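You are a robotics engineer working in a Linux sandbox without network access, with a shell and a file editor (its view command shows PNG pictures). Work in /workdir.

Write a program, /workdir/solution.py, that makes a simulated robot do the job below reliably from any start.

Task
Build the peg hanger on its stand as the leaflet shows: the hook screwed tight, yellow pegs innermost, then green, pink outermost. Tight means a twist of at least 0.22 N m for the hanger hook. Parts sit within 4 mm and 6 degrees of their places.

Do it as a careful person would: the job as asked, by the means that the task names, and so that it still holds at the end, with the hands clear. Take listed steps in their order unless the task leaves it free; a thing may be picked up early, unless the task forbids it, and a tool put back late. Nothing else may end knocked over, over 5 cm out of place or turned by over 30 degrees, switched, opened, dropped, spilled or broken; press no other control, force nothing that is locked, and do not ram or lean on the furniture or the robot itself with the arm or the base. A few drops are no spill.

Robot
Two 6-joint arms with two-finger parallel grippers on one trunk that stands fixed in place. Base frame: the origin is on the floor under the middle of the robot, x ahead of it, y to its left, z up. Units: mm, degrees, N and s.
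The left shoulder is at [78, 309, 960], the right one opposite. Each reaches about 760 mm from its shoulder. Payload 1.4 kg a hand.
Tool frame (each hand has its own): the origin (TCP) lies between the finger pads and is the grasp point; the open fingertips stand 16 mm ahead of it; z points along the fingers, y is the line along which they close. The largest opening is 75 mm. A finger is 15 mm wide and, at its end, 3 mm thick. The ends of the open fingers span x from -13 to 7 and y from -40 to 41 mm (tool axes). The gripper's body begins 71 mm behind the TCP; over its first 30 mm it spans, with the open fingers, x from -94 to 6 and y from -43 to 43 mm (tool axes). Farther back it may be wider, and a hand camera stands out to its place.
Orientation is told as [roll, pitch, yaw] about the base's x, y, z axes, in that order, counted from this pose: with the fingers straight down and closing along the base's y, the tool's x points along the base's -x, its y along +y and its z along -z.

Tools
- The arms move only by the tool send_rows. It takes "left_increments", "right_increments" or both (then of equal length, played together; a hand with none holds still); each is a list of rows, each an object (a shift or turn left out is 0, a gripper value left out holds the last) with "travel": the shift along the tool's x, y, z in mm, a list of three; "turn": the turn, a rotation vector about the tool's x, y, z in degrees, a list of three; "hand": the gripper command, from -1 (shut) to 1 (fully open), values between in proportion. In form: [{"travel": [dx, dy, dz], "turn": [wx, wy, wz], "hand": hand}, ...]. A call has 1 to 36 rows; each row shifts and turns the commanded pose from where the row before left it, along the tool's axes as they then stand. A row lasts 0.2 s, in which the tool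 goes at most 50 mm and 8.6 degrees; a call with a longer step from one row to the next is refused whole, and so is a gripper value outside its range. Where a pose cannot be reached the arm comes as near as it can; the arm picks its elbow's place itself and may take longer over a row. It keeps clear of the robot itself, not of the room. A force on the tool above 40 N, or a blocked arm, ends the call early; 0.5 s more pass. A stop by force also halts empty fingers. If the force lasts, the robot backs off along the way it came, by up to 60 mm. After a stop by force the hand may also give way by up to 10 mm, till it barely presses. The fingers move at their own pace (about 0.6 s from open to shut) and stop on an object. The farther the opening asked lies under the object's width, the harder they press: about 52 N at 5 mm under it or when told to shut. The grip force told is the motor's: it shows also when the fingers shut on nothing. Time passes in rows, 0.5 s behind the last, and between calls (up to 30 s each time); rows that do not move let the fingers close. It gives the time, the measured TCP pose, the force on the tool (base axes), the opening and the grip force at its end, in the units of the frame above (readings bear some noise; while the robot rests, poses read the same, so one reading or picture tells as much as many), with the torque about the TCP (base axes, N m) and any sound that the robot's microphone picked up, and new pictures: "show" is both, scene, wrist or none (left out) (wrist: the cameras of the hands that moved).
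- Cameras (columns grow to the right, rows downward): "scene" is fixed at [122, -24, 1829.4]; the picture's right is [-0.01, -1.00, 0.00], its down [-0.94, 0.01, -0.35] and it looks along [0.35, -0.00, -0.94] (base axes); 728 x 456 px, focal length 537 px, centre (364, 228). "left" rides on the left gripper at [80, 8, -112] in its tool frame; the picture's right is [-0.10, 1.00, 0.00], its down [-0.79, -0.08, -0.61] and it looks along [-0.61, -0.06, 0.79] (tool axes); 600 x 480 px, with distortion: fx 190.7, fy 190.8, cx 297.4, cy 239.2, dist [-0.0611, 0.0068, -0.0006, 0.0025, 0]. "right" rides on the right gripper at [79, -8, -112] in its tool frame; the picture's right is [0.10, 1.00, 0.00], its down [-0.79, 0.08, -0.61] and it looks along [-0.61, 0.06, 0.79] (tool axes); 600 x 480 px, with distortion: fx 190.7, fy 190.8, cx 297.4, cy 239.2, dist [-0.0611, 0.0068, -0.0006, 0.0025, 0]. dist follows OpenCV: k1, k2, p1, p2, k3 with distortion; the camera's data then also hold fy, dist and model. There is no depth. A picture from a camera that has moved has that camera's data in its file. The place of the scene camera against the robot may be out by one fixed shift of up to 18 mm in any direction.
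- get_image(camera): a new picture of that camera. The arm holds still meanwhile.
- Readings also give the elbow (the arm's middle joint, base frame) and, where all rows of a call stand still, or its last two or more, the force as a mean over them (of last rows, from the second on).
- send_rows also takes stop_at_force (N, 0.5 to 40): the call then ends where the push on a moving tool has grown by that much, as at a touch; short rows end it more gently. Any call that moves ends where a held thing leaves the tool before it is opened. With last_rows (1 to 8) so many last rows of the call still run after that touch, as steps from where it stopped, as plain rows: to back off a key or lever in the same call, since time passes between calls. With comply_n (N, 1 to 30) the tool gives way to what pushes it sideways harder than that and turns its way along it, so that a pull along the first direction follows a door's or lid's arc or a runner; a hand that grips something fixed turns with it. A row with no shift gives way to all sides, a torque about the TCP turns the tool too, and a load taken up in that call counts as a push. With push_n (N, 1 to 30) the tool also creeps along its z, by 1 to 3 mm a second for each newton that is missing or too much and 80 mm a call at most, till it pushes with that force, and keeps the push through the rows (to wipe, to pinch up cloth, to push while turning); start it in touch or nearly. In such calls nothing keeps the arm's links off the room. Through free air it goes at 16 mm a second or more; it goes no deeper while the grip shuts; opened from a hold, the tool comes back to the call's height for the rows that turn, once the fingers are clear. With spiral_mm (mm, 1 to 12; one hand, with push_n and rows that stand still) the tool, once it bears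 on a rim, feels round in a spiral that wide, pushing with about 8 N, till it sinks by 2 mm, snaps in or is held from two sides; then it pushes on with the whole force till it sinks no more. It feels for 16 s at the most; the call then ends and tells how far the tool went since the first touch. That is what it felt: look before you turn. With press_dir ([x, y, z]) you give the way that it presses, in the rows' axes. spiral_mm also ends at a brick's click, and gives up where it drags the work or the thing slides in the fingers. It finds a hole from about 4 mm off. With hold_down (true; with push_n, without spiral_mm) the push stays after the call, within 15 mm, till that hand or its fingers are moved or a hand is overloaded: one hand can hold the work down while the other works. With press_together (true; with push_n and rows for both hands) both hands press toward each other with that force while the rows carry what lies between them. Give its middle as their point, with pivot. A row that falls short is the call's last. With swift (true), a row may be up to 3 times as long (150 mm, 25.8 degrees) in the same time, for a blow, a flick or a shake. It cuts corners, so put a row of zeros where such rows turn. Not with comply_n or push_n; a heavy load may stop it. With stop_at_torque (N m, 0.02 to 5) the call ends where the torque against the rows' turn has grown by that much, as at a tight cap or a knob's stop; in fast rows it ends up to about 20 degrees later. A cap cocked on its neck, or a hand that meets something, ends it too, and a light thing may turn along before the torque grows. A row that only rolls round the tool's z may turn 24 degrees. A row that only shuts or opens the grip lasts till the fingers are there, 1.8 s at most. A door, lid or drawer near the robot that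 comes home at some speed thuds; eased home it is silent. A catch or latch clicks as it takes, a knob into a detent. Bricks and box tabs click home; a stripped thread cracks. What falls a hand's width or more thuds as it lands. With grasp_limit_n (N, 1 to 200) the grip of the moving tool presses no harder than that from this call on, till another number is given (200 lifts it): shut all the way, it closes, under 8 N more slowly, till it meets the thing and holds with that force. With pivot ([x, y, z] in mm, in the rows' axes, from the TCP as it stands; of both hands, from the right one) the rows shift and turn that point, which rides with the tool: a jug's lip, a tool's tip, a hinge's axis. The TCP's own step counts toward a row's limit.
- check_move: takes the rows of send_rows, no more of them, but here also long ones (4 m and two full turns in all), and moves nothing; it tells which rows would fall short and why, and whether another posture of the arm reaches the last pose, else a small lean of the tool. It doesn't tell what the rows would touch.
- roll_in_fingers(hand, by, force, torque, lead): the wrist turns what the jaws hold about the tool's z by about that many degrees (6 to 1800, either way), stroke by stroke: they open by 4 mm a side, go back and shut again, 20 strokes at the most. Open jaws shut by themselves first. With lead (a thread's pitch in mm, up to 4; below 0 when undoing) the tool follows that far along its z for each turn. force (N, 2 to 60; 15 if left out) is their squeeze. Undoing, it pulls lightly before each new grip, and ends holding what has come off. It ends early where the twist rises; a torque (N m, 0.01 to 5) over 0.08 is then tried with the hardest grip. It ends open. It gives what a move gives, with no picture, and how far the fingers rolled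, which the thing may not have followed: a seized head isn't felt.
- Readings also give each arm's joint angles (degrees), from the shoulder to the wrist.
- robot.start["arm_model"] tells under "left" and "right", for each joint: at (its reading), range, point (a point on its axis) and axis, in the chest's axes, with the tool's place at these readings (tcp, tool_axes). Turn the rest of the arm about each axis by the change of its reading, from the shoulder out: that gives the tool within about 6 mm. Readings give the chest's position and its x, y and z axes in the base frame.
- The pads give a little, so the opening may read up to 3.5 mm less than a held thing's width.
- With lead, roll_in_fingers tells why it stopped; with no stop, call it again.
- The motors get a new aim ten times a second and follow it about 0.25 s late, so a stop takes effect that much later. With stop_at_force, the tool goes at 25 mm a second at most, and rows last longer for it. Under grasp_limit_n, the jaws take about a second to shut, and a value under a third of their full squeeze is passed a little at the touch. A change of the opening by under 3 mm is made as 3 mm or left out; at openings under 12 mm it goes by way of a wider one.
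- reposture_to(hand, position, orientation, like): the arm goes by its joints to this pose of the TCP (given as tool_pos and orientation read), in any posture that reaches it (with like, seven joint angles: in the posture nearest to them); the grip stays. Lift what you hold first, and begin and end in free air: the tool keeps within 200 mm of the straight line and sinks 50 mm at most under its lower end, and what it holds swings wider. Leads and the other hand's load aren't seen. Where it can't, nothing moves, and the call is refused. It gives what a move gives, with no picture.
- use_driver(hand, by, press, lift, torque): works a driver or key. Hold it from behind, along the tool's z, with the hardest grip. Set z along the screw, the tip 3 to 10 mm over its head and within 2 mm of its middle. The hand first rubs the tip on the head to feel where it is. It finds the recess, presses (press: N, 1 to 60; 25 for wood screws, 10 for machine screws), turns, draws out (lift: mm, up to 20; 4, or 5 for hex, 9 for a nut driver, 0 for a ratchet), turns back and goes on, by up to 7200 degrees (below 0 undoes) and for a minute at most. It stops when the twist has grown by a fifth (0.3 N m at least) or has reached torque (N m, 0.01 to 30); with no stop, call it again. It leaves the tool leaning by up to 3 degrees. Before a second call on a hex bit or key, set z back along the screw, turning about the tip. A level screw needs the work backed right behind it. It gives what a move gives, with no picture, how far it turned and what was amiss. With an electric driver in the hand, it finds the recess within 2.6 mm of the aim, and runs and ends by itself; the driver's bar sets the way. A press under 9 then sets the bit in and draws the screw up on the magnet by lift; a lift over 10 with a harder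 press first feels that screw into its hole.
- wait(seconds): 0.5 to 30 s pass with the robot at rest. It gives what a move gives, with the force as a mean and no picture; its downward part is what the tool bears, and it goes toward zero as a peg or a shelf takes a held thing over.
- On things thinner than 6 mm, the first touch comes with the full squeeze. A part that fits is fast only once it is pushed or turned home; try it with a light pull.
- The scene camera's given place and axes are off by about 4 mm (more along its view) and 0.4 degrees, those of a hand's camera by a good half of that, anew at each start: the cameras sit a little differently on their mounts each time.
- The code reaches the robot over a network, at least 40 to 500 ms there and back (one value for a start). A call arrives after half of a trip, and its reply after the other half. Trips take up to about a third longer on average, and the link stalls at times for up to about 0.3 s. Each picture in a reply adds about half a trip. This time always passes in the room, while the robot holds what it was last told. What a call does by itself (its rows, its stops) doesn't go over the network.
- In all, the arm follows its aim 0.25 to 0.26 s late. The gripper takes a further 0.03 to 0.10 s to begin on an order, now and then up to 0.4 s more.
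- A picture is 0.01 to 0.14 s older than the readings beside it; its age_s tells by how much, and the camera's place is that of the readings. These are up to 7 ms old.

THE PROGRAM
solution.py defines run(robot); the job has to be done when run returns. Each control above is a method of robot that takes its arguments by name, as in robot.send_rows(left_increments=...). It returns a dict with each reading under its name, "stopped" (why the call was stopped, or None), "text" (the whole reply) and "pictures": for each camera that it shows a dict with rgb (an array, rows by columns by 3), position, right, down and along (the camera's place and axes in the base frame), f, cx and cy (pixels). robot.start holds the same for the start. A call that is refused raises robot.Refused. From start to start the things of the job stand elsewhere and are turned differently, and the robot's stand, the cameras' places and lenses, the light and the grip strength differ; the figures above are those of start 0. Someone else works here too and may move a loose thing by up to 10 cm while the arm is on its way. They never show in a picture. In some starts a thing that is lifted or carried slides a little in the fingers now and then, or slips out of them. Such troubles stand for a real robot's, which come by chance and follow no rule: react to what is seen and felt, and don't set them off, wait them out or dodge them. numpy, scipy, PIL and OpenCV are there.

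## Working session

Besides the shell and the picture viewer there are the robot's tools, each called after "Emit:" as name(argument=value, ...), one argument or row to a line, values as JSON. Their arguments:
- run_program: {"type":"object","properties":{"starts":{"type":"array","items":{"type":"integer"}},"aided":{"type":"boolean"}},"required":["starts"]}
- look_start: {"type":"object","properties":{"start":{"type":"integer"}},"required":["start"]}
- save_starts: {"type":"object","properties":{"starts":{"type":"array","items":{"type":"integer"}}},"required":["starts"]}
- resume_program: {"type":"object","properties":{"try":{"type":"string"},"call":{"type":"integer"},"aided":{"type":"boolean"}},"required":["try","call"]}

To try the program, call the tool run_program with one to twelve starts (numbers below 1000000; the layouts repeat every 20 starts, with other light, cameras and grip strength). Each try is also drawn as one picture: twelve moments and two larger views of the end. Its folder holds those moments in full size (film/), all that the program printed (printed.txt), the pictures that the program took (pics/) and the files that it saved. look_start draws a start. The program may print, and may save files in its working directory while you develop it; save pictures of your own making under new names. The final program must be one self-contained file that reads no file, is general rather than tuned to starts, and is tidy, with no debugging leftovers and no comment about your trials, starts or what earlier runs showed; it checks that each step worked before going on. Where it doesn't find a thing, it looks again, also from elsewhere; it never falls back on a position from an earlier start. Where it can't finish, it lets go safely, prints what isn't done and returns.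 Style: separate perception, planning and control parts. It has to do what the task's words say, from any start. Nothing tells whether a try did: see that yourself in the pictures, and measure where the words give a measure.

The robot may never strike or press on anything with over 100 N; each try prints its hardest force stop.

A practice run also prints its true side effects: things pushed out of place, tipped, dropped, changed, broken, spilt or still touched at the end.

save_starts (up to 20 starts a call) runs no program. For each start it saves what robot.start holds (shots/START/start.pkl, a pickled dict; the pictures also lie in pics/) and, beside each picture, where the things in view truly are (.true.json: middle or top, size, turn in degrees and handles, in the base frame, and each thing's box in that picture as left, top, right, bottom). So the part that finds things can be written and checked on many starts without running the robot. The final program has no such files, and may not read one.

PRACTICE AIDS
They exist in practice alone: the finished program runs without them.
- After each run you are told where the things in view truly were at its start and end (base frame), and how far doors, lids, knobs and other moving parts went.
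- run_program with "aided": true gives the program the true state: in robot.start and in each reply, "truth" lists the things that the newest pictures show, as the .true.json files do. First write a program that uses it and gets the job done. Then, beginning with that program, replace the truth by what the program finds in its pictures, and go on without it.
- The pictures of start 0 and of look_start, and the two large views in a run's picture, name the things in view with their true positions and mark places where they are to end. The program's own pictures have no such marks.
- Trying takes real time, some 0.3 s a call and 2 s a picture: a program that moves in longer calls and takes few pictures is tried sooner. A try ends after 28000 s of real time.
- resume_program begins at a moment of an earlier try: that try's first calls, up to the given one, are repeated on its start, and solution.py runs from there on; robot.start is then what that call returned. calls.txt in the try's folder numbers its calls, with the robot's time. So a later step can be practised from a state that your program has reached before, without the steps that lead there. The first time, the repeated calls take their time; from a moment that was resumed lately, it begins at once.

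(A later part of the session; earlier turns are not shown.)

```bash
cd /workdir; cat src/f_control.py src/b_parts.py
```

```text
# ======================================================================================
# Control
# ======================================================================================

class Setback(Exception):
    """A step did not work; the job looks again and tries anew."""


class Resistance(Setback):
    """A turn has met with the torque at which it was to stop."""


class Hand:
    """Drives one soft arm.  Its joints stick, so fine moves carry a small tremor that dies away."""
    STIFFNESS = np.array([80, 80, 80, 10, 10, 10]) * RAD
    FRICTION = np.array([0.25, 0.2, 0.25, 0.42, 0.55, 0.38])
    FRICTION_PER_LOAD = np.array([0, 0.09, 0.06, 0.25, 0.2, 0])
    TREMOR_SIGNS = np.array([1, 1, -1, -1, -1, 1])

    def __init__(self, robot, world, side):
        self.robot, self.world, self.side = robot, world, side
        self.limb = world.limbs[side]
        self.linkage = self.limb.linkage
        self.aim, self.target = told_pose(robot.start, side), self.limb.joints
        self.reply, self.refuge, self.misses, self.adrift = robot.start, None, np.zeros((0, 6)), True

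    def take(self, reply):
        self.reply = reply
        NOTE(self, reply)
        for side, limb in self.world.limbs.items():
            limb.note(limb.linkage.backward(told_pose(reply, side)))
            limb.opening = reply[side + "_gripper_width"]
        if reply["stopped"]:
            self.aim, self.target, self.adrift = told_pose(reply, self.side), self.limb.joints, True
            raise (Resistance if "torque grew" in reply["stopped"] else Setback)(reply["stopped"])
        if "out of reach" in reply["text"]:
            self.anchor()
            raise Setback("the arm fell short")

    def anchor(self):
        """Makes the robot's commanded pose known: the rows only add to it, and a stop sets it adrift."""
        self.aim, self.target, self.adrift = told_pose(self.reply, self.side), self.limb.joints, False
        self.take(self.robot.reposture_to(hand=self.side, position=self.reply[self.side + "_tool_pos"],
                                          orientation=self.reply[self.side + "_orientation"],
                                          like=self.reply[self.side + "_joint angles"]))

    def send(self, path, opening=None, **options):
        """Commands these joint angles, one after the other."""
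        rows = []
        for joints in path:
            limits = self.linkage.limits
            goal = self.linkage.forward(np.clip(joints, limits[:, 0] + (1, 1, -3, 1, 1, 1), limits[:, 1] - 1))
            goal = shifted(goal, self.trim(goal[:3, 3]))
            start, twist = self.aim, between(self.aim, goal)
            count = int(max(norm(twist[:3]) / 48, norm(twist[3:]) / 8.3)) + 1
            for share in np.arange(1, count + 1) / count:
                ahead = nudge(start, share * twist)
                step = between(np.eye(4), inverse(self.aim) @ ahead)
                rows.append({"travel": step[:3].tolist(), "turn": step[3:].tolist()})
                self.aim = ahead
        if opening is not None:
            rows[0]["hand"] = 2 * opening / FULL_OPENING - 1
        for first in range(0, len(rows), 36):
            self.take(self.robot.send_rows(**{self.side + "_increments": rows[first:first + 36]}, **options))

    def trembling(self, path, calming=10, strength=1.6):
        """The path with a tremor on it, which fades while the arm stays at its end."""
        sizes = np.r_[np.full(len(path), strength), np.linspace(strength, 0.55, calming), 0]
        path = list(path) + [path[-1]] * (calming + 1)
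        tremor = self.TREMOR_SIGNS * (self.FRICTION + self.FRICTION_PER_LOAD * np.abs(self.limb.gravity(self.target)))
        return [joints + tremor * size * (-1) ** row for row, (joints, size) in enumerate(zip(path, sizes))]

    def tool(self):
        return self.limb.tool()[0]

    def sweep(self, waypoints, opening=None):
        """A quick move through free air that ends slowly."""
        if self.adrift:
            self.anchor()
        path = spaced(self.linkage, [self.target] + waypoints, 30, 7)
        quick, slow = path[:-1], spaced(self.linkage, ([self.target] + path)[-2:], 6, 2)
        self.target = waypoints[-1]
        self.send(quick + self.trembling(slow, 7), opening)
        miss = self.correct()
        if norm(miss[:3]) > 15 or norm(miss[3:]) > 3:
            self.misses, self.adrift = self.misses[1:], True
            raise Setback("the arm did not get there")

    def correct(self):
        """At rest in free air: gives the twist that is missing to the target, and allows for it from now on."""
        tool = self.linkage.forward(self.limb.joints)
        miss, trim = between(tool, self.linkage.forward(self.target)), self.trim(tool[:3, 3])
        LOG("  miss", self.side, miss, trim, self.target)
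        self.misses = np.vstack([np.r_[tool[:3, 3], np.clip(miss[:3] + trim, -8, 8)], self.misses])
        return miss

    def trim(self, position):
        """The shift of the command that makes up for the misses noted lately near this position."""
        weights = 0.75 ** np.arange(len(self.misses)) * np.exp(-0.5 * (norm(self.misses[:, :3] - position) / 70) ** 2)
        return weights @ self.misses[:, 3:] / (weights.sum() + 0.9)

    def line(self, goal, step, wobble):
        start = self.limb.chain(self.target)[0]
        twist = between(start, goal)
        count = int(1.3 * max(norm(twist[:3]), 2 * norm(twist[3:])) / step) + 1
        tools = [shifted(nudge(start, twist * np.sin(row / count * np.pi / 2)), wobble * np.sqrt(row / count) * rot(50 * row * Z) @ X)
                 for row in range(1, count)]
        return [self.limb.joints_for(tool) for tool in tools + [goal]]

    def glide(self, goal, step=4.0, force=0.0, calming=10, wobble=0.0):
        """A straight move that ends slowly; it may spiral round its line and may end pressing down with a force."""
        path = self.line(goal, step, wobble)
        if self.linkage.room(path[-1]) < min(-1, self.linkage.room(self.target) - 1):
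            raise Setback("the arm does not reach that far")
        self.target = path[-1]
        self.send(self.trembling(path + [self.pressing(self.target, force)] * bool(force), calming))

    def turn(self, centre, angle, force, stop_at_torque=None):
        """Swings the tool round an upright axis while it presses down; with no torque to stop at, it trembles."""
        start, count = self.limb.chain(self.target)[0], int(abs(angle) / 3) + 1
        path = [self.limb.joints_for(swung(start, centre, angle * (row + 1) / count)) for row in range(count)]
        self.target, path = path[-1], [self.pressing(joints, force) for joints in path]
        if stop_at_torque:
            self.send(path, stop_at_torque=stop_at_torque)
        else:
            self.send(self.trembling(path, 7))

    def pressing(self, joints, force):
        """The command, a little past these angles, at which the tool bears down with this force."""
        return joints - self.linkage.jacobian(joints)[2] * force / RAD / 1000 / self.STIFFNESS

    def settle(self, goal, across, upright, point=None, tries=3):
        """Brings the tool, or a point that it carries, to rest at the goal in free air."""
        point = goal[:3, 3] if point is None else point
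        for _ in range(tries):
            self.glide(goal, 8)
            miss = carried(point - goal[:3, 3]) @ self.correct()
            if norm(miss[:2]) < across and abs(miss[2]) < upright:
                return

    def withdraw(self):
        """Goes straight back to where the hand was last in free air."""
        self.glide(self.limb.chain(self.linkage.within(self.refuge, 1))[0], 7, calming=3)
        self.refuge = None

    def relax(self):
        """Takes all load off the arm where it stands."""
        self.target = self.limb.joints
        self.send(self.trembling([self.target], 4, 0.9))

    def fingers(self, opening):
        self.send([self.target] * 5, opening)

    def grasp(self, width):
        """Shuts the fingers and tells whether they hold something so wide."""
        self.fingers(0)
        LOG("shut", self.limb.opening, width)
        return -4 < self.limb.opening - width < 2.5

    def view(self):
        return self.world.view(self.side, self.robot.get_image(camera=self.side)["pictures"][self.side])


def LOG(*arguments):
    pass


def NOTE(*arguments):
    pass


# ======================================================================================
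# Shapes of the things and of the robot
# ======================================================================================

TABLE = 740.0
TABLE_AREA = np.array([[320.0, -560.0], [900.0, 560.0]])
POST_TOP, TENON_TOP = 85.5, 98.4
HUB_TOP, STUD_TOP = 27.7, 51.5
SOCKET = 17.5
ARM_THICK, TONGUE, TONGUE_END = 9.2, -70.5, -29.0
RINGS = (-20.0, 20.0, 60.0)
RAIL_TOP, RACK_TOP = 26.8, 90.0
PEG_HEAD, PEG_HANDLES, PEG_LENGTH = 13.2, 39.5, 92.0
HOOK_EYE, HOOK_HOME, THREAD_PITCH = 52.5, HUB_TOP + ARM_THICK, 2.5
RACK_HOLES = [(x, y) for x in (-50, 0, 50) for y in (-69, -23, 23, 69)]
PEG_COLOURS = ("yellow", "green", "pink")
ON_RAILS = at(z=RAIL_TOP + ARM_THICK)


@dataclass(eq=False)
class Part:
    """A kind of thing: its shape, over how many degrees its heading may differ when it stands right,
    how it may rest (the right way first), and the other poses in which it looks much the same."""
    name: str
    body: Body
    headings: float
    rests: list = field(default_factory=lambda: [np.eye(4)])
    lookalikes: list = ()

    def stances(self, rest, step):
        """The ways in which it may be turned while it rests so."""
        span = self.headings if rest[2, :3] @ self.rests[0][2, :3] > 0.95 else 360
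        return [at(yaw=yaw) @ rest for yaw in np.arange(-span / 2, span / 2, step)]


def lying(body, *downs):
    """The poses in which a body lies on the table with about these of its directions downward."""
    planes = ConvexHull(body.corners).equations
    centre = body.core.mean(0)
    feet = centre - (planes[:, :3] @ centre + planes[:, 3])[:, None] * planes[:, :3]
    stable = planes[(feet @ planes[:, :3].T + planes[:, 3]).max(1) < 0.3]
    faces = [stable[(stable[:, :3] @ down).argmax()] for down in downs]
    return [pose(Rotation.align_vectors(-Z, face[:3])[0].as_matrix(), -face[3] * Z) for face in faces]


TENON = Part("tenon", Body([box(both(7.85), both(7.85), (POST_TOP - 0.5, TENON_TOP))], 1.5).sample(), 90)


def stand_part():
    return Part("stand", Body([Cylinder(49.6, 0, 11.2), Cylinder(16.2, 11, POST_TOP), *TENON.body.solids]).sample(), 90)


def hub_part():
    sockets = [box((SOCKET - 4.15, SOCKET + 4.15), both(6.25), (4, HUB_TOP + 1), at(yaw=yaw))
               for yaw in range(0, 360, 90)]
    body = Body([box(both(26), both(26), (0, HUB_TOP), holes=sockets), Cylinder(4.7, HUB_TOP - 1, STUD_TOP)]).sample()
    return Part("hub", body, 90, lying(body, -Z, X, X + 1.2 * Z))


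def arm_part():
    flat = (-ARM_THICK, 0)
    rings = [Cylinder(14.9, *flat, at(x), [Cylinder(9.25, -ARM_THICK - 0.1, 0.1, at(x))]) for x in RINGS]
    necks = [box((x + 11, x + 29), both(6.95), flat) for x in RINGS[:2]]
    bar = box((-75, RINGS[0] - 10), both(9.85), flat)
    tongue = box((TONGUE - 3.9, TONGUE + 3.9), both(5.9), (TONGUE_END, -1))
    body = Body(rings + necks + [bar, tongue]).sample()
    return Part("arm", body, 360, lying(body, -Z, Y, -Y, Y - 0.45 * Z, -Y - 0.45 * Z, Z), [at(yaw=180), at(2 * RINGS[1], yaw=180)])


def hook_part():
    upright = pose(rot(90 * X), (0, 0, HOOK_EYE))
    mouth = Solid([(x, y, z + HOOK_EYE) for x, z in ((0, 0), (-40, -8), (-40, -40), (0, -40)) for y in both(3.85)])
    eye = Cylinder(22, *both(3.75), upright, [Cylinder(15, *both(3.85), upright), mouth])
    body = Body([Cylinder(26, 0, 4.8), Cylinder(14.2, 4, 20), Cylinder(4.3, 19, 33), eye]).sample()
    return Part("hook", body, 360, lying(body, -Z, Y + 0.3 * Z, 0.3 * Z - Y, X, -X), [at(yaw=180)])


def peg_part():
    profile = ((7.3, -PEG_HANDLES), (5.4, -PEG_HANDLES), (2.2, -62), (-0.1, -66), (-0.1, -68), (5.5, -68))
    handles = [Solid([(x, side * y, z) for x in both(4) for y, z in profile]) for side in (-1, 1)]
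    jaws = Solid([(x, y, z) for x in both(4) for half, z in ((5.5, -67.9), (5.5, -80), (2.8, -PEG_LENGTH)) for y in both(half)])
    knob = [Cylinder(11.1, -PEG_HEAD, 0), Cylinder(8.9, -21, -PEG_HEAD + 1), cone((8.8, -20.9), (1.9, -28))]
    body = Body([*knob, Cylinder(1.9, -52, -22), *handles, jaws]).sample()
    return Part("peg", body, 360, lying(body, X, X + Y, Y, Y - X))


def rack_part():
    legs = [box(both(75), (95.4, 104.6), (0, RACK_TOP), at(yaw=yaw)) for yaw in (0, 180)]
    return Part("rack", Body([box(both(75), both(104.6), (RACK_TOP - 8, RACK_TOP))] + legs, 4).sample(), 180)


def rails_part():
    rails = [box((x - 4.8, x + 4.8), both(100), (0, RAIL_TOP)) for x in (-46, 40)]
    ties = [box((-46, 40), (y - 4, y + 4), (0, 8)) for y in both(96)]
    return Part("rails", Body(rails + ties).sample(), 360)


def leaflet_part():
    return Part("leaflet", Body([box((0, 298), both(210.5), (-2, 0))], 5).sample(), 100, [pose(rot(-56.5 * Y), (0, 0, 3))])


STAND, HUB, ARM, HOOK, PEG = stand_part(), hub_part(), arm_part(), hook_part(), peg_part()
RACK, RAILS, LEAFLET = rack_part(), rails_part(), leaflet_part()

FINGER_TIP = ((6, 16, 3), (-7, 16, 3), (-17, 4, 5), (-35, -18, 9), (5.5, -18, 10), (5.5, 0, 7))
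FINGER_ROOT = ((-35, -18, 9), (5.5, -18, 10), (5.5, -62, 25), (-55, -33, 10), (-55, -62, 25))
FINGER_HEEL = ((-55, -33, 10), (-95, -47, 6), (-95, -62, 12), (-55, -62, 25))


def finger(side):
    """One finger with its pad in the plane y = 0; each corner is x, z and the thickness there."""
    return Body([Solid([(x, side * y, z) for x, z, thick in piece for y in (0, thick)])
                 for piece in (FINGER_TIP, FINGER_ROOT, FINGER_HEEL)])


FINGERS = {side: finger(side) for side in (-1, 1)}
PALM = Body([box((-94, 6), both(43), (-101, -66)), Cylinder(32, -205, -100, at(-44))])
CAMERA_POD = Body([box((74, 102), both(21), (-136, -106)), box((-20, 80), both(12), (-130, -112))])
UPPER_ARM = Body([Cylinder(48, -30, 300)])
WRIST = Body([Cylinder(48, -45, 85)])


def gripper(opening):
    """The bodies of a gripper, each with its pose in the tool frame."""
    return [(body, at(y=side * opening / 2)) for side, body in FINGERS.items()] + [(PALM, at()), (CAMERA_POD, at())]


def links(points):
    """The bodies of an arm's links, given the points on its joints' axes."""
    return [(body, facing(points[i + 1] - points[i], points[i])) for i, body in ((1, UPPER_ARM), (2, UPPER_ARM), (3, WRIST))]
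```

```bash
cd /workdir; cat src/e_planning.py
```

```text
# ======================================================================================
# Planning
# ======================================================================================

FULL_OPENING = 75.0
JOINT_MARGIN = 3.5


@dataclass(eq=False)
class Grasp:
    """The tool's pose in a part's frame, the part's width there, and how good a hold that is.

    The plain grasps are a thinner set for searches over many places.
    """
    tool: np.ndarray
    width: float
    worth: float
    plain: bool = False

    @property
    def opening(self):
        return min(FULL_OPENING, self.width + (20 if self.width > 30 else 13))


def pinches(point, width, worth, bites, yaws, plain=True, tilts=range(-180, 180, 5)):
    """Grasps that close on a point across the part's z; a bite is how far the tips reach past it."""
    return [Grasp(at(*point, yaw + half) @ pose(rot((180 - tilt) * Y)) @ at(1 + 0.15 * (bite - 4), 0, bite - 16),
                  width, worth + 0.06 * bite, plain and tilt % 10 in (0, 4) and bite == bites[0])
            for yaw, half, tilt, bite in itertools.product(yaws, (0, 180), tilts, bites)]


def dipped(grasp, depth):
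    """The grasp moved along the part's z until the fingertips reach so far below its origin."""
    tips = apply(grasp.tool, np.array([(x, 0, z) for x, z, _ in FINGER_TIP[:2]]))
    return Grasp(shifted(grasp.tool, (-depth - tips[:, 2].min()) * Z), grasp.width, grasp.worth, grasp.plain)


def eye_grasps(tilts):
    """Grasps across the hook's eye and on its faces."""
    return pinches((0, 0, HOOK_EYE), 44, 1, (12,), [90], tilts=tilts) + pinches((0, 0, HOOK_EYE - 2), 7.5, 1, (16,), [0], tilts=tilts)


def part_grasps():
    hub = [grasp for yaw in (0, 90) for x in (-14, 0, 14)
           for grasp in pinches(rot(yaw * Z) @ (x, 0, 18), 52, 1 - abs(x) / 30, (10,), [yaw], x == 0)]
    hub += pinches((0, 0, STUD_TOP - 9), 9.4, -1, (8,), range(0, 180, 30))
    hub += pinches((0, 0, STUD_TOP - 4), 9.4, -1.5, (4, 7), range(0, 180, 10), tilts=range(54, 72, 2))
    arm = [grasp for x in (-64, -57, -50, -43) for grasp in pinches((x, 0, -4), 19.7, 1, (7, 4, 11), [0], x == -57)]
    arm += pinches((RINGS[0], 0, -4), 29.8, 0.2, (7, 9), [0])
    arm += pinches((RINGS[0], 0, -4), 29.8, -0.1, (7, 9), (-20, -10, 10, 20), tilts=range(-40, 41, 5))
    hook = eye_grasps(range(-60, 61, 5)) + pinches((0, 0, HOOK_EYE), 44, 0, (3,), [90], tilts=range(-110, 111, 5))
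    hook += [grasp for x in both(18) for grasp in pinches((x, 0, HOOK_EYE + 4), 7.5, -1, (6,), [0], tilts=(60, 64))]
    hook += [grasp for skew in (-30, -15, 15, 30) for grasp in
             pinches((0, 0, HOOK_EYE + 2), 45.3 - abs(skew) / 12, -1 - abs(skew) / 20, (4 + abs(skew) / 3,), [90 + skew], tilts=(60, 64))]
    peg = [dipped(grasp, depth) for yaw in range(0, 180, 15) for depth in (8, 7)
           for grasp in pinches((0, 0, 0), 22.2, depth / 4 - 1, (5,), [yaw], yaw % 30 == 0 and depth == 8, range(-110, 111, 5))]
    return {HUB: hub, ARM: arm, HOOK: hook, PEG: peg}


def round_spans(z, width):
    return [(z * Z, rot(yaw * Z) @ X, width) for yaw in range(0, 180, 15)]


GRASPS, TURNING_GRASPS = part_grasps(), eye_grasps([50])
# Where the fingers can close on a part however it lies: a point, the direction across and the width there.
SPANS = {HUB: [(14 * Z, across, 52) for across in (X, Y)],
         ARM: [((x, 0, -4.6), Y, 19.7 if x < RINGS[0] else 29.8) for x in (-52, *RINGS)]
         + [((x, 0, -4.6), Z, ARM_THICK) for x in (-45, 0, 40)],
         HOOK: round_spans(2.4, 52) + [(HOOK_EYE * Z, X, 44), (HOOK_EYE * Z, Y, 7.5)],
         PEG: round_spans(-1, 22.2) + round_spans(-6, 22.2) + [(-74 * Z, X, 8), (-74 * Z, Y, 11)]}


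def scoops(part, place):
    """Grasps from above for a part that lies anyhow, with the fingertips just clear of what it lies on."""
    floor = max(TABLE, apply(place, part.body.corners)[:, 2].min())
    for (point, across, width), side, tilt in itertools.product(SPANS[part], (-1, 1), range(-48, 49, 12)):
        y = side * place[:3, :3] @ across
        if abs(y[2]) < (0.45 if across is Z else 0.3):
            z = rot(tilt * y) @ unit(y[2] * y - Z)
            tool = pose(np.c_[np.cross(y, z), y, z], apply(place, np.array(point))) @ at(1, 0, -9)
            lift = max(0, floor + 2.5 - TABLE - headroom(tool, width + 20))
            if lift < 7:
                yield Grasp(inverse(place) @ shifted(tool, lift * Z), width, -lift / 10 - 2 * abs(y[2]))


class Obstacles:
    """The table and everything on it, as a cloud of points."""

    def __init__(self, world, bodies=()):
        things = [thing for thing in world.known() if not thing.holder]
        clouds = [apply(world.pose(thing), thing.part.body.cloud) for thing in things]
        clouds += [apply(place, body.corners) for body, place in bodies]
        self.owners = np.repeat([id(thing) for thing in things] + [0] * len(bodies), [len(cloud) for cloud in clouds])
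        self.cloud = np.vstack(clouds)
        self.tree = cKDTree(self.cloud)
        self.slabs = [(thing.part.body, inverse(world.pose(thing))) for thing in things if thing.part in (RACK, LEAFLET)]

    def clearance(self, bodies, horizon=25.0, but=None):
        corners = np.vstack([apply(place, body.corners) for body, place in bodies])
        least = min(horizon, corners[:, 2].min() - TABLE, *(body.distance(apply(back, corners)).min() for body, back in self.slabs))
        for body, place in bodies:
            near = np.array(self.tree.query_ball_point(apply(place, body.centre), body.radius + max(least, 0)), int)
            near = near[self.owners[near] != id(but)]
            if len(near):
                least = min(least, body.distance(apply(inverse(place), self.cloud[near])).min())
        return least

    def elbow_room(self, tool, opening, depth, but, least):
        """A score for the space round the gripper there and on its ways in and out."""
        shifts = [0 * Z, 0.6 * way_in(tool)] + [share * way_out(depth, tool) for share in (0.5, 1)]
        bodies = [hand_at(shifted(tool, shift), opening) for shift in shifts]
        fingers = self.clearance([body for hand in bodies for body in hand[:2]], 5, but)
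        if fingers < least:
            return -np.inf
        rest = self.clearance([body for hand in bodies for body in hand[2:]], 15, but)
        return -np.inf if rest < 5 else (fingers - 5) / 3 + (rest - 15) / 15


def hand_at(tool, opening):
    return [(body, tool @ place) for body, place in gripper(opening)]


@functools.cache
def fits(part, grasp):
    """Whether the fingers can shut on the part there, even if a little off, without meeting it elsewhere first."""
    cloud = apply(inverse(grasp.tool), part.body.cloud)
    cloud = np.vstack([cloud + (x, 0, -1.5) for x in both(2.5)])
    gaps = [body.distance(apply(inverse(place), cloud)).min() for body, place in gripper(grasp.width + 2)]
    return min(gaps[:2]) > 0 and min(gaps[2:]) > 3


def way_in(tools):
    """The shift to where an empty hand waits before a grasp and after it: upward and toward the wrist."""
    return 40 * unit(Z - tools[..., :3, 2])


def way_out(depths, tools):
    """The shift that lifts a part straight out of a seat so deep, or off the table."""
    depths = np.asarray(depths, float)[..., None]
    return np.where(depths > 0, (depths + 18) * Z, 1.2 * way_in(tools))


def ease(limb, tools, depths):
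    """A score for working at these tool poses; minus infinity where the arm cannot."""
    scores, tilt = np.full(tools.shape[:-2], -np.inf, np.float32), np.arccos(np.clip(-tools[..., 2, 2], -1, 1)) / RAD
    down = tilt < 85
    low, high = tools[down], tools[down]
    high[:, :3, 3] += way_out(np.broadcast_to(depths, down.shape)[down], low)
    joints = np.array([limb.rough_joints(low), limb.rough_joints(high)])
    room = limb.linkage.room(joints).min(0) - JOINT_MARGIN
    stretch = np.maximum(Linkage.STRAIGHT_ELBOW + 12 - joints[..., 2].min(0), 0)
    scores[down] = np.where(room > 0, np.minimum(room, 20) / 25 - np.maximum(tilt[down] - 35, 0) / 40 - stretch / 5, -np.inf)
    return scores


def headroom(tools, opening=0.0):
    """How far the gripper stays above the table at these poses."""
    corners = [(x, y, z) for x, z, thick in FINGER_TIP[:2] for y in both(opening / 2 + thick)] + [(102, y, -102) for y in both(25)]
    return (tools[..., 2, :3] @ np.transpose(corners)).min(-1) + tools[..., 2, 3] - TABLE


def free_turn(limb, tool, centre):
    """How many degrees the arm can swing the tool clockwise round an upright axis."""
    room = limb.linkage.room(limb.rough_joints(np.array([swung(tool, centre, -angle) for angle in range(130)])))
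    return int(np.cumprod(room > 2).sum())


def lookout(limb, point, heading, tilt):
    """A tool pose at this point and heading, tilted about as asked, that the arm can take."""
    tilts = sorted(range(0, 75, 5), key=lambda other: abs(other - tilt))
    tools = at(*point, heading) @ np.array([pose(rot((180 - other) * Y)) for other in tilts])
    return tools[np.minimum(limb.linkage.room(limb.rough_joints(tools)), 2 * JOINT_MARGIN).argmax()]


@dataclass
class Station:
    """A pose that a part has or may get: on the table, or in a seat."""
    seat: Seat
    pose: np.ndarray
    thing: Thing = None

    @property
    def depth(self):
        return self.seat.depth if self.seat else 0


@dataclass
class Carry:
    """One pick and place: which hand takes which thing how, and where it brings it."""
    thing: Thing
    limb: Limb
    grasp: Grasp
    goal: Station
    score: float


class Planner:
    LEG_COST, FAIR = 4.5, -3.3

    def __init__(self, world):
        self.world = world

    def stations(self, seat):
        return [Station(seat, self.world.pose(seat.base) @ local) for local in seat.poses]

    @staticmethod
    def table_stations(part, obstacles, rests, step, turn, most=None):
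        """Ways to lay the part on free places of the table."""
        grid = np.stack(np.meshgrid(*map(np.arange, *TABLE_AREA, (40, step)), [TABLE]), -1).reshape(-1, 3)
        stations = []
        for base in (base for rest in rests for base in part.stances(rest, turn)):
            points = apply(base, part.body.core[:25]) + grid[:, None]
            gaps = obstacles.tree.query(points, distance_upper_bound=50)[0].min(1)
            inside = ((points[..., :2] > TABLE_AREA[0] + 20) & (points[..., :2] < TABLE_AREA[1] - 150)).all((1, 2))
            stations += [Station(None, shifted(base, spot)) for spot in grid[(gaps > 40) & inside]]
        return [stations[index] for index in RANDOM.permutation(len(stations))[:most]]

    def resting_place(self, limb, thing):
        """A tool pose that lets a held thing down on the table, far from all else and about as it will lie."""
        obstacles, grip, options = Obstacles(self.world), self.world.grip(thing), []
        corners = np.vstack([apply(place, body.corners) for body, place in gripper(limb.opening) + [(thing.part.body, grip)]])
        for x, y, tilt in itertools.product(range(400, 640, 40), range(-480, 481, 40), range(-30, 51, 10)):
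            tool = at(x, y, 0, np.arctan2(y - limb.linkage.base[1], x - limb.linkage.base[0]) / RAD) @ pose(rot((180 - tilt) * Y))
            tool[2, 3] = TABLE + 3 - apply(tool, corners)[:, 2].min()
            gap = obstacles.tree.query(apply(tool, corners[::9]), distance_upper_bound=90)[0].min()
            flat = max(rest[2, :3] @ (tool @ grip)[2, :3] for rest in thing.part.rests)
            options.append((ease(limb, tool[None], 0)[0] + min(gap, 90) / 20 + 4 * flat, tool))
        return max(options, key=lambda option: option[0])[1]

    def plan(self, things, seat, stopovers=(), grip=None):
        """The first carry on the best way to bring one of the things to the seat, or None.

        It tries a single carry, then ways by the stopovers or the table, then ways that turn the thing over.
        """
        part, obstacles, goals = things[0].part, Obstacles(self.world), self.stations(seat)
        plain = [grasp for grasp in GRASPS[part] if grasp.plain]
        best = self.search(obstacles, things, goals, [], [] if grip else GRASPS[part], grip)
        if best is None or best.score < self.FAIR:
            stops = [station for other in stopovers for station in self.stations(other)]
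            stops = stops or self.table_stations(part, obstacles, part.rests[:1], 40, 15)
            other = self.search(obstacles, things, goals, stops, plain, grip)
            best = max(filter(None, (best, other)), key=lambda carry: carry.score, default=None)
        if best is None:
            stops = [station for other in stopovers for station in self.stations(other)]
            stops += self.table_stations(part, obstacles, part.rests, 80, 30, 1500)
            lying = part.rests + [self.world.pose(thing) for thing in things if not (thing.seat or thing.holder)]
            best = self.search(obstacles, things, goals, stops, plain + [grasp for place in lying for grasp in scoops(part, place)], grip)
        return best

    def search(self, obstacles, things, goals, stops, grasps, grip):
        """Finds the best chain of carries; the room for the gripper is checked only along chains that look best."""
        starts = [Station(thing.seat, self.world.pose(thing), thing) for thing in things]
        stations, grasps, part = starts + goals + stops, grasps + [grip] * bool(grip), things[0].part
        tools = np.array([station.pose for station in stations])[:, None] @ np.array([grasp.tool for grasp in grasps])
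        depths = np.array([station.depth for station in stations])[:, None]
        holds = list(itertools.product(self.world.limbs.values(), grasps))
        scores = np.hstack([ease(limb, tools, depths) for limb in self.world.limbs.values()])
        gaps = np.array([-3 if grasp is grip else 1.2 for grasp in grasps])
        scores[np.tile(headroom(tools) < gaps, 2)] = -np.inf
        for index, goal in enumerate(goals, len(starts)):
            if goal.seat.screw:
                screwed = swung(tools[index], goal.pose[:3, 3], -goal.seat.screw)
                scores[index] += np.hstack([ease(limb, screwed, goal.depth) for limb in self.world.limbs.values()])
                scores[index, [grasp.worth < 0 for _, grasp in holds]] = -np.inf
        if grip:
            held = np.array([grasp is grip and limb is things[0].holder for limb, grasp in holds])
            scores[0], scores[:, [grasp is grip for _, grasp in holds] & ~held] = np.where(held, 0, -np.inf), -np.inf
        usable = np.flatnonzero(np.isfinite(scores).sum(0) > 1)
        scores, holds = scores[:, usable], [holds[index] for index in usable]
        worths = np.array([grasp.worth - self.LEG_COST for _, grasp in holds], np.float32)
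        best, checked = None, {(0, hold) for hold in range(len(holds)) if grip}
        for trial in range(900 if holds else 0):
            hope, chain = best_chain(scores, worths, len(starts), len(goals), 4 if stops else 1)
            if hope <= (best.score + 0.003 * trial if best else -np.inf):
                break
            for index, hold in set(chain) - checked:
                station, grasp = stations[index], holds[hold][1]
                tool = station.pose @ grasp.tool
                if grasp is not grip and not fits(part, grasp):
                    scores[:, hold] = -np.inf
                    break
                room = obstacles.elbow_room(tool, grasp.opening, station.depth, station.thing,
                                            -3 if grasp is grip and not station.seat else 1.2)
                scores[index, hold] += room
                if index >= len(starts) + len(goals) and room < -0.5:
                    scores[index] -= 0.1
                checked.add((index, hold))
            score = sum(scores[index, hold] + worths[hold] / 2 for index, hold in chain)
            if score > (best.score if best else -np.inf):
                best = Carry(stations[chain[0][0]].thing, *holds[chain[0][1]], stations[chain[1][0]], score)
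        return best

    def route(self, limb, target, opening=None):
        """Joint waypoints from where the arm is to the target that keep clear of everything."""
        held = self.world.held_by(limb)
        other = next(other for other in self.world.limbs.values() if other is not limb)
        obstacles, start = Obstacles(self.world, other.bodies()), limb.joints

        def clearance(joints):
            bodies = limb.bodies(joints, opening)
            if held:
                bodies.append((held.part.body, limb.chain(joints)[0] @ self.world.grip(held)))
            return obstacles.clearance(bodies)

        ends = [(limb.chain(joints)[0][:3, 3], clearance(joints)) for joints in (start, target)]

        def shortfall(waypoints, enough):
            worst = 0
            for joints in RANDOM.permutation(spaced(limb.linkage, [start] + waypoints, 10, 5)):
                position = limb.linkage.forward(joints + limb.bend(joints))[:3, 3]
                wanted = min([22] + [gap - 3 + 0.25 * norm(position - end) for end, gap in ends])
                worst = max(worst, wanted - clearance(joints))
                if worst >= enough:
                    break
            return worst

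        best, least = None, np.inf
        for waypoints in self.detours(limb, start, target):
            short = shortfall(waypoints, least)
            if short < least:
                best, least = waypoints, short
            if least <= 0:
                break
        return best if least < 12 else None

    @staticmethod
    def detours(limb, start, target):
        """Ways from start to target: straight, then ever higher and nearer to the arm's base, then with sidesteps."""
        linkage = limb.linkage

        def over(joints, rise, back, aside=0):
            tool = shifted(linkage.forward(joints), aside)
            inward = unit((linkage.base - tool[:3, 3]) * (1, 1, 0))
            for more in (0, 30, 60, 100):
                tip = rot(0.2 * more * np.cross(Z, inward))
                via = linkage.backward(pose(tip @ tool[:3, :3], tool[:3, 3] + rise * Z + (back + more / 3) * inward))
                if linkage.room(via) > 2:
                    break
            return linkage.within(via, 2)

        yield [target]
        for rise, back in ((30, 0), (70, 0), (30, 80), (110, 0), (70, 80), (160, 40), (20, 160), (110, 160)):
            first, last = over(start, rise, back), over(target, rise, back)
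            yield from ([first, target], [last, target], [first, last, target])
            if back:
                yield [over(start, rise, 0), first, last, over(target, rise, 0), target]
        for _ in range(80):
            (leave, arrive), rise, back = RANDOM.normal(size=(2, 3)) * (35, 35, 0), RANDOM.uniform(30, 160), RANDOM.uniform(0, 100)
            yield [over(start, 0, 0, leave), over(start, rise, back, leave), over(target, rise, back, arrive),
                   over(target, 15, 0, arrive), target]


def spaced(linkage, waypoints, step, turn):
    """Joint angles along the waypoints, so close that the tool moves about a step or a turn between them."""
    path = []
    for start, end in zip(waypoints, waypoints[1:]):
        twists = np.array([linkage.jacobian(start + share * (end - start)) @ (end - start) for share in (0, 0.5, 1)])
        count = int(max(norm(twists[:, :3]).max() / step, norm(twists[:, 3:]).max() / turn)) + 1
        path += list(np.linspace(start, end, count + 1)[1:])
    return path


def best_chain(scores, worths, starts, goals, legs):
    """The best score, and its pairs of station and hold, on the way from a start to a goal in so many legs at most.

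    The rows of scores are the starts, then the goals, then stops on the way; its columns are the holds.
    """
    value, arrivals, departures = np.full(len(scores), -np.inf, np.float32), [], []
    for _ in range(legs):
        value[:starts], value[starts:starts + goals] = -np.inf, 0
        arriving = scores + value[:, None]
        leaving = scores + (arriving.max(0) + worths)
        value = leaving.max(1)
        arrivals.insert(0, arriving)
        departures.insert(0, leaving)
    station, chain = value[:starts].argmax(), []
    for arriving, leaving in zip(arrivals, departures):
        hold = leaving[station].argmax()
        chain.append((station, hold))
        station = arriving[:, hold].argmax()
        chain.append((station, hold))
        if station < starts + goals:
            break
    return value[:starts].max(), chain
```

```bash
cd /workdir; cat dev/lib.py dev/hooks.py dev/fq.py dev/vw.py dev/st.py; ls dev; ls runs/028_start67 | head -50
```

```text
"""loads the source pieces into one namespace"""
import glob,sys,pickle,time
for _f in sorted(glob.glob('/workdir/src/[a-z]_*.py')):
    exec(compile(open(_f).read(),_f,'exec'),globals())
np.set_printoptions(suppress=True,linewidth=200,precision=2)
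def overlay(view,items,sc=2,crop=None,screens=()):
    im=cv2.resize(view.image.astype(np.uint8),None,fx=sc,fy=sc,interpolation=cv2.INTER_CUBIC)
    for it in items:
        part,M=it[:2];col=it[2] if len(it)>2 else (255,0,0)
        pts=Matcher(view,part,'blue',[s for s in screens if not(s[0] is part.body and np.allclose(s[1],M,atol=12))]).features(M).points
        for p in view.project(apply(M,pts)):cv2.circle(im,tuple(np.round(((p+.5)*sc-.5)*16).astype(int)),11,col,-1,cv2.LINE_AA,4)
    if view.camera!='scene':im=im[::-1,::-1]
    if crop:im=im[crop[1]*sc:crop[3]*sc,crop[0]*sc:crop[2]*sc]
    return np.ascontiguousarray(im)
def tile(ims,cols,out):
    from PIL import Image
    h=max(i.shape[0] for i in ims);w=max(i.shape[1] for i in ims);W=np.zeros((h*((len(ims)+cols-1)//cols),w*cols,3),np.uint8)
    for i,m in enumerate(ims):W[i//cols*h:i//cols*h+m.shape[0],i%cols*w:i%cols*w+m.shape[1]]=m
    Image.fromarray(W).save(out)
def yawof(M):return np.degrees(np.arctan2(M[1,0],M[0,0]))
PARTS={p.name:p for p in(STAND,HUB,ARM,HOOK,PEG,RACK,RAILS,LEAFLET)}
def loadview(f):
    d=pickle.load(open(f,'rb'));P=d['pose']
    if 'jpg' in d:d['rgb']=cv2.imdecode(d['jpg'],1)
    v=View(d['camera'],dict(rgb=d['rgb'],f=d['focal'][0],fy=d['focal'][1],cx=d['middle'][0]+.5,cy=d['middle'][1]+.5,dist=d['dist'],right=P[:3,0],down=P[:3,1],along=P[:3,2],position=P[:3,3]))
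    return v,d
def screens_of(d,skip):
    s=[(PARTS[n].body,M,-.15) for i,(n,c,M,h,u) in enumerate(d['things']) if i!=skip]
    for k,(t,o) in d['tools'].items():s+=[(b,m,1.5 if k==d['camera'] else 6) for b,m in hand_at(t,o)[:3 if k==d['camera'] else 4]]
    return s
def matcher_of(v,d,i):
    name,col=d['things'][i][:2]
    return Matcher(v,PARTS[name],col,screens_of(d,i),[(PARTS[n].body,M,2) for k,(n,c,M,h,u) in enumerate(d['things']) if k!=i and c==col])
"""development logging"""
import lib,time,pickle,traceback
from lib import *
T0=time.time();F=open('log.txt','w');J=None;N=[0];buf=[];CALLS=[0,0.]
def log(*a):
    if buf:print('   see',' | '.join(buf),file=F);buf.clear()
    if a:print(f'[{CALLS[1]:.0f}]',*[f'{x:.2f}' if isinstance(x,(float,np.floating)) else x for x in a],file=F,flush=True)
def trace(view,thing,fit,place,expected):
    if fit:d=between(place,fit.pose);s=d+fit.pull;buf.append(f'{thing.part.name} {fit.quality:.2f}/{fit.seen:.1f}/{fit.evidence:.0f} {norm(d[:3]):.1f} X{s@np.linalg.solve(expected+fit.covariance,s):.0f}')
    else:buf.append(thing.part.name+' -')
def show(view,things):
    W=J.world
    if not hasattr(view,'n'):
        log();N[0]+=1;view.n=N[0];view.shown=set();view.png=cv2.imencode('.png',view.image.astype(np.uint8))[1];buf.insert(0,f'#{N[0]}')
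    view.shown|=set(things);view.pose=W.camera(view)[0]
    pickle.dump(dict(camera=view.camera,jpg=view.png,pose=view.pose,told=view.told,focal=view.focal,middle=view.middle,dist=view.distortion,things=[(t.part.name,t.colour,W.pose(t),bool(t.holder),t in view.shown) for t in W.known()],tools={k:(l.tool()[0],l.opening) for k,l in W.limbs.items()}),open(f'v{view.n:03d}.pkl','wb'))
_measure,_search=World.measure,Job.search
def measure(self,view,thing,*a):
    if not hasattr(view,'n'):show(view,[])
    r=_measure(self,view,thing,*a);show(view,[thing]);return r
def search(self,view,*a,**k):
    if not hasattr(view,'n'):show(view,[])
    before=set(self.world.known());_search(self,view,*a,**k);show(view,self.world.known())
    for t in set(self.world.known())-before:
        if self.surveyed:P=self.world.pose(t);log('FOUND',t,P[:3,3],P[2,:3],yawof(P),'seat' if t.seat else '')
World.measure,Job.search=measure,search
KNOWN=("time","left_","right_","chest","left joints allow","right joints allow")
def note(hand,reply):
    CALLS[1]=reply['time']
    extra=[l for l in reply['text'].splitlines() if not l.startswith(KNOWN)]
    if extra and not all(l.startswith(('Done','Moved','done')) for l in extra):
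        if extra!=note.last:log('TEXT',hand.side,extra,*([reply[hand.side+k] for k in('_ft_force','_torque','_tool_pos')]+[hand.tool()[:3,3]] if reply['stopped'] else []))
        note.last=extra
note.last=None
def seats():return [J.tenon,J.stud]+J.holes+J.sockets+sum(J.rings.values(),[])
def dump(name):
    W=J.world;S=seats();name=f'd{J.robot.calls:04d}_{name}'
    pickle.dump(dict(flags={k:getattr(J,k) for k in('surveyed','inspected','tight','screwed','square')},mean=W.belief.mean,cov=W.belief.covariance,things=[(t.place,t.holder and t.holder.side,t.seat and S.index(t.seat),t.home) for t in W.things],hands={k:(h.aim,h.target,h.misses,h.limb.joints,h.limb.opening,h.refuge) for k,h in J.hands.items()}),open(name+'.pkl','wb'));log('DUMP',name,'call',J.robot.calls,'real',round(time.time()-T0),'cpu',round(time.process_time()))
lib.LOG=log;lib.TRACE=trace;lib.NOTE=note;lib.DUMP=dump
class Counted:
    def __init__(s,robot,start):s.robot,s.start,s.calls,s.Refused=robot,start,0,robot.Refused
    def __getattr__(s,k):
        s.calls+=1;return getattr(s.robot,k)
def job(robot):
    global J
    pickle.dump(dict(robot.start),open('start.pkl','wb'))
    J=Job(Counted(robot,robot.start));return J
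def restore(robot,path,start):
    global J
    J=Job(Counted(robot,pickle.load(open(start,'rb'))));W=J.world;d=pickle.load(open(path,'rb'));S=seats()
    W.belief.mean,W.belief.covariance=d['mean'],d['cov']
    for t,(p,h,s,*o) in zip(W.things,d['things']):t.place,t.holder,t.seat,t.home=p,h and W.limbs[h],None if s is None else S[s],(o or [True])[0]
    J.__dict__.update(d.get('flags',{}))
    for k,h in J.hands.items():h.aim,h.target,h.misses,h.limb.joints,h.limb.opening,h.refuge=d['hands'][k];h.reply=robot.start
    return J
"""usage: fq.py scale crop run:n[:index]...  shows which edge points agree (green) after a wide fit"""
import sys;sys.path.insert(0,'/workdir/dev')
from lib import *
sc=float(sys.argv[1]);c=[int(x) for x in sys.argv[2].split(',')];ims=[]
for a in sys.argv[3:]:
    D,n,*k=a.split(':');v,d=loadview(f'runs/{D}/v{int(n):03d}.pkl')
    idx=[i for i,t in enumerate(d['things']) if (t[3] if not k else t[4] and t[0]==k[0])]
    i=min(idx,key=lambda i:norm(d['things'][i][2][:3,3]-d['tools'][d['camera']][0][:3,3]));name,col,M,h,u=d['things'][i]
    m=matcher_of(v,d,i)
    f=max([m.fit(M,np.diag(s**2)) for s in (spread(.7,.7),spread(2,4),spread(3.5,8))],key=lambda f:f.quality if f else 0);P=f.pose
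    F=m.features(P);pts,nor,w,core=F.points,F.normals,F.weights,F.core;px=v.project(apply(P,pts));off,found=v.seek_edges(px,nor,1.5)
    direction = np.round(np.arctan2(nor[:, 1], nor[:, 0]) * 8 / np.pi).astype(int) % 8
    on=v.edge_distance[(direction,*v.cells(apply(P,pts)))]<1.5
    im=cv2.resize(np.clip(255*(d['rgb']/255)**.7,0,255).astype(np.uint8),None,fx=sc,fy=sc,interpolation=cv2.INTER_CUBIC)
    for p,o,fo,of,ww in zip(px,on,found,off,w):
        cv2.circle(im,tuple(np.round(((p+.5)*sc-.5)*16).astype(int)),int(10+20*ww),(0,255,0) if o and fo and abs(of)<.9 else (255,255,0) if fo and abs(of)<.9 else (255,0,0),-1,cv2.LINE_AA,4)
    print(a,round(f.quality,2),'mask',m.mask[v.cells(apply(P,core))].mean().round(2),between(M,P))
    ims.append(np.ascontiguousarray(im[::-1,::-1][int(c[1]*sc):int(c[3]*sc),int(c[0]*sc):int(c[2]*sc)]))
tile(ims,len(ims) if len(ims)<5 else (len(ims)+1)//2,'v/a.png')
"""usage: vw.py cols scale crop dir n n n...  (n: overlay, nr: raw), crop in 1x upright pixels"""
import sys;sys.path.insert(0,'/workdir/dev')
from lib import *
cols,sc=int(sys.argv[1]),float(sys.argv[2]);c=[int(x) for x in sys.argv[3].split(',')];ims=[];D=sys.argv[4]
for n in sys.argv[5:]:
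    if '.' in n:im=cv2.imread(f'{D}/{n}')[...,::-1];im=cv2.resize(im,None,fx=sc,fy=sc,interpolation=cv2.INTER_CUBIC)
    else:
        v,d=loadview(f"{D}/v{int(n.rstrip('r')):03d}.pkl");im=cv2.resize(d['rgb'],None,fx=sc,fy=sc,interpolation=cv2.INTER_CUBIC)
        for i,(name,col,M,h,u) in enumerate(d['things']):
            if u and n[-1]!='r':
                for p in v.project(apply(M,Matcher(v,PARTS[name],col,screens_of(d,i)).features(M).points)):cv2.circle(im,tuple(np.round(((p+.5)*sc-.5)*16).astype(int)),10,(255,0,0),-1,cv2.LINE_AA,4)
        if v.camera!='scene':im=im[::-1,::-1]
    im=np.ascontiguousarray(im[int(c[1]*sc):int(c[3]*sc),int(c[0]*sc):int(c[2]*sc)]);cv2.putText(im,n,(3,14),0,.5,(255,0,0),1);ims.append(im)
tile(ims,cols,'/workdir/v/a.png')
"""usage: st.py run [dump glob]  -> J restored"""
import sys,os,glob;sys.path.insert(0,'/workdir/dev')
os.chdir('/tmp')
import hooks
from hooks import *
class R:
    Refused=Exception
def load(run,pat='d*'):
    D=f'/workdir/runs/{run}';f=sorted(glob.glob(f'{D}/{pat}.pkl'))[-1];print(f)
    R.start=pickle.load(open(D+'/start.pkl','rb'))
    return restore(R,f,D+'/start.pkl')
__pycache__
ba.py
ba0.pkl
ba1.pkl
ba2.pkl
ba3.pkl
build.py
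chk.py
col.py
ed.py
fq.py
full.py
h1.py
h2.py
h3.py
h4.py
h5.py
h6.py
h7.py
h8.py
h9.py
held.pkl
hooks.py
j1.py
j2.py
k1.py
k2.py
k3.py
k4.py
kin.py
lib.py
models.py
mont.py
obs_026_start47.pkl
obs_027_start63.pkl
obs_028_start58.pkl
obs_028_start67.pkl
obs_028_start68.pkl
obs_028_start73.pkl
p1.py
p2.py
q1.py
q2.pkl
q2.py
q3.py
reach.py
rob.py
s1.py
s2.py
s20_arms.pkl
s20_c4.pkl
s20_n7.pkl
s20_start.pkl
s20_tight.pkl
s20_turned.pkl
st.py
t1.py
t10.py
t11.py
t12.py
t13.py
t14.py
t15.py
t16.py
t2.py
t3.py
t4.py
t5.py
t6.py
t7.py
t8.py
t9.py
vis.py
vw.py
yaws.py
zoom.py
calls.txt
d0000_find_the_parts_1.pkl
d0023_put_the_hub_on_the_stand_1.pkl
d0025_put_the_hub_on_the_stand_2.pkl
d0058_put_the_arms_into_the_hub_1.pkl
d0080_put_the_arms_into_the_hub_2.pkl
d0103_put_the_arms_into_the_hub_3.pkl
d0128_put_the_arms_into_the_hub_4.pkl
d0151_put_the_arms_into_the_hub_5.pkl
d0176_put_the_arms_into_the_hub_6.pkl
d0217_check_the_arms_1.pkl
d0230_put_the_hook_on_the_hub_1.pkl
d0234_put_the_hook_on_the_hub_2.pkl
d0238_put_the_hook_on_the_hub_3.pkl
d0244_put_the_hook_on_the_hub_4.pkl
d0248_put_the_hook_on_the_hub_5.pkl
d0254_put_the_hook_on_the_hub_6.pkl
d0258_put_the_hook_on_the_hub_7.pkl
d0266_put_the_hook_on_the_hub_8.pkl
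d0274_put_the_hook_on_the_hub_9.pkl
d0280_put_the_hook_on_the_hub_10.pkl
d0290_put_the_hook_on_the_hub_11.pkl
d0294_put_the_hook_on_the_hub_12.pkl
d0298_put_the_hook_on_the_hub_13.pkl
d0306_put_the_hook_on_the_hub_14.pkl
d0314_put_the_hook_on_the_hub_15.pkl
film
film.png
log.txt
pics
printed.txt
solution.py
start.pkl
v001.pkl
v002.pkl
v003.pkl
v004.pkl
v005.pkl
v006.pkl
v007.pkl
v008.pkl
v009.pkl
v010.pkl
v011.pkl
v012.pkl
v013.pkl
v014.pkl
v015.pkl
v016.pkl
v017.pkl
```

```bash
cd /workdir; grep -n "hook" runs/028_start67/log.txt | head -70 | cut -c1-200
```

```text
39:   see #7 | stand 0.88/0.7/53 20.1 X15 | leaflet 0.97/0.7/108 2.4 X9 | hub 0.76/1.0/57 3.4 X7 | hook 0.75/1.0/89 6.6 X2863 | arm 0.91/1.0/216 3.7 X11 | arm 0.90/1.0/263 1.1 X5 | arm 0.82/1.0/179 1.
41:   see #8 | stand 0.82/1.0/130 7.9 X7 | leaflet 0.97/0.7/143 2.3 X7 | rack 0.71/0.8/245 2.2 X2 | hub 0.58/1.0/68 0.6 X1 | hook 0.62/0.8/68 3.2 X2 | arm 0.85/1.0/270 3.0 X5 | arm 0.85/0.7/287 3.2 X6
51:   see #11 | hub 0.50/1.0/128 6.2 X12 | hook 0.72/0.8/99 7.3 X9 | arm 0.77/0.8/316 4.2 X15
60:   see #13 | hub 0.77/1.0/130 2.9 X3 | hook 0.78/0.8/95 1.1 X1 | arm 0.76/0.8/321 1.3 X6
63:   see #14 | hub 0.67/1.0/144 2.1 X3 | hook 0.71/0.6/89 2.2 X4 | arm 0.68/0.5/179 1.9 X11
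68:   see #15 | hub 0.77/1.0/146 1.4 X2 | hook 0.67/0.5/82 1.2 X2 | arm 0.70/0.4/168 1.8 X15
175:   see #50 | arm 0.90/1.0/320 1.6 X8 | arm 0.90/1.0/359 0.9 X4 | hook 0.81/1.0/170 1.1 X3
178:   see #51 | arm 0.87/1.0/397 1.0 X5 | arm 0.90/0.9/419 0.9 X6 | hook 0.82/1.0/203 0.7 X1
183:   see #52 | arm 0.88/1.0/394 0.8 X3 | arm 0.87/0.9/399 0.7 X3 | hook 0.83/1.0/204 1.1 X1
188:   see #53 | arm 0.86/1.0/401 0.5 X2 | arm 0.86/0.9/412 0.5 X3 | hook 0.81/1.0/208 0.9 X1
296:[571] DUMP d0230_put_the_hook_on_the_hub_1 call 230 real 353 cpu 42
297:[571] PLAN white hook left -1.66 44 [737.55 242.23 738.53] [521.38   8.83 875.12] True [ 0.73  0.21 -0.66]
299:   see #87 | hook 0.60/1.0/229 2.1 X10 | arm 0.95/0.3/105 2.4 X6
302:   see #88 | hook 0.57/1.0/241 10.6 X84 | arm 0.73/0.3/126 17.3 X42
304:[581] SETBACK the white hook has moved
305:[581] DUMP d0234_put_the_hook_on_the_hub_2 call 234 real 358 cpu 42
306:[586] PLAN white hook left -1.93 44 [747.74 242.01 736.23] [521.29   8.91 875.08] True [ 0.78  0.23 -0.59]
308:   see #89 | hook 0.56/1.0/237 9.8 X33 | arm 0.87/0.3/136 8.4 X5
310:[589] SETBACK the white hook has moved
311:[589] DUMP d0238_put_the_hook_on_the_hub_3 call 238 real 361 cpu 43
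312:[593] PLAN white hook left -1.64 44 [737.86 231.78 738.13] [521.29   8.99 875.09] True [ 0.73  0.21 -0.66]
314:   see #90 | hook 0.63/1.0/230 9.4 X14 | arm 0.98/0.4/124 1.8 X4
317:   see #91 | hook 0.59/1.0/235 11.5 X63 | arm 0.89/0.2/110 12.2 X37
319:[601] SETBACK the white hook has moved
320:[601] DUMP d0244_put_the_hook_on_the_hub_4 call 244 real 366 cpu 44
321:[606] PLAN white hook left -1.85 44 [746.18 238.76 735.61] [521.34   9.22 875.1 ] True [ 0.78  0.23 -0.59]
323:   see #92 | hook 0.55/1.0/248 9.8 X29 | arm 0.90/0.3/119 3.3 X5
325:[609] SETBACK the white hook has moved
326:[609] DUMP d0248_put_the_hook_on_the_hub_5 call 248 real 369 cpu 44
327:[613] PLAN white hook left -1.61 44 [736.62 235.56 738.53] [521.37   9.24 875.1 ] True [ 0.73  0.21 -0.66]
329:   see #93 | hook 0.55/1.0/223 4.8 X8 | arm 0.81/0.3/109 3.2 X7
332:   see #94 | hook 0.49/1.0/253 9.0 X56
334:[621] SETBACK the white hook has moved
335:[621] DUMP d0254_put_the_hook_on_the_hub_6 call 254 real 374 cpu 45
336:[627] PLAN white hook left -1.65 44 [735.86 235.77 737.75] [521.4    9.34 875.1 ] True [ 0.72  0.21 -0.66]
338:   see #95 | hook 0.53/1.0/223 3.9 X12 | arm 0.99/0.4/148 2.3 X6
339:[629] SETBACK the white hook is not where it was
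340:[629] DUMP d0258_put_the_hook_on_the_hub_7 call 258 real 383 cpu 48
341:[636] FIND ['white hook']
344:[645] FOUND white hook [737.39 241.22 740.02] [ 0. -0.  1.] 64.10 
345:[645] PLAN white hook left -1.73 44 [737.39 241.22 740.02] [521.4    9.35 875.09] True [ 0.72  0.21 -0.66]
347:   see #97 | hook 0.47/1.0/220 4.7 X8 | arm 0.99/0.4/150 2.6 X8
348:[655] SETBACK the white hook is not where it was
349:[655] DUMP d0266_put_the_hook_on_the_hub_8 call 266 real 395 cpu 53
350:[662] FIND ['white hook']
353:[671] FOUND white hook [737.12 241.05 740.01] [ 0. -0.  1.] 63.54 
354:[671] PLAN white hook left -1.75 44 [737.12 241.05 740.01] [521.4    9.34 875.08] True [ 0.72  0.21 -0.66]
356:   see #99 | hook 0.57/1.0/222 2.7 X9305 | arm 0.99/0.4/160 3.7 X7
358:[681] SETBACK the white hook has moved
359:[681] DUMP d0274_put_the_hook_on_the_hub_9 call 274 real 404 cpu 54
360:[684] PLAN white hook left -1.61 44 [736.43 236.47 737.25] [521.5    9.65 875.08] True [ 0.72  0.21 -0.66]
362:   see #100 | hook 0.63/1.0/233 1.8 X7 | arm 0.83/0.3/115 1.1 X16
365:   see #101 | hook 0.50/1.0/244 7.2 X29
367:[692] SETBACK the white hook has moved
368:[692] DUMP d0280_put_the_hook_on_the_hub_10 call 280 real 409 cpu 55
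369:[698] PLAN white hook left -1.60 44 [736.97 236.28 737.01] [521.48   9.67 875.06] True [ 0.72  0.21 -0.66]
371:   see #102 | hook 0.59/1.0/228 2.1 X7 | arm 0.98/0.3/130 1.1 X5
374:   see #103 | hook 0.60/1.0/254 7.6 X36
379:   see #104 | hook 0.55/1.0/245 9.8 X29
381:[715] SETBACK the white hook has moved
382:[715] DUMP d0290_put_the_hook_on_the_hub_11 call 290 real 421 cpu 56
383:[721] PLAN white hook left -2.03 44 [752.38 239.88 734.09] [521.52   9.64 875.06] True [ 0.78  0.23 -0.59]
385:   see #105 | hook 0.56/1.0/243 16.6 X78 | arm 0.68/0.3/112 13.2 X19
387:[724] SETBACK the white hook has moved
388:[724] DUMP d0294_put_the_hook_on_the_hub_12 call 294 real 424 cpu 56
389:[728] PLAN white hook left -1.65 44 [736.53 237.05 736.69] [521.52   9.64 875.06] True [ 0.72  0.21 -0.66]
391:   see #106 | hook 0.50/1.0/228 1.7 X1 | arm 0.98/0.3/130 1.3 X3
392:[731] SETBACK the white hook is not where it was
393:[731] DUMP d0298_put_the_hook_on_the_hub_13 call 298 real 430 cpu 60
394:[738] FIND ['white hook']
```

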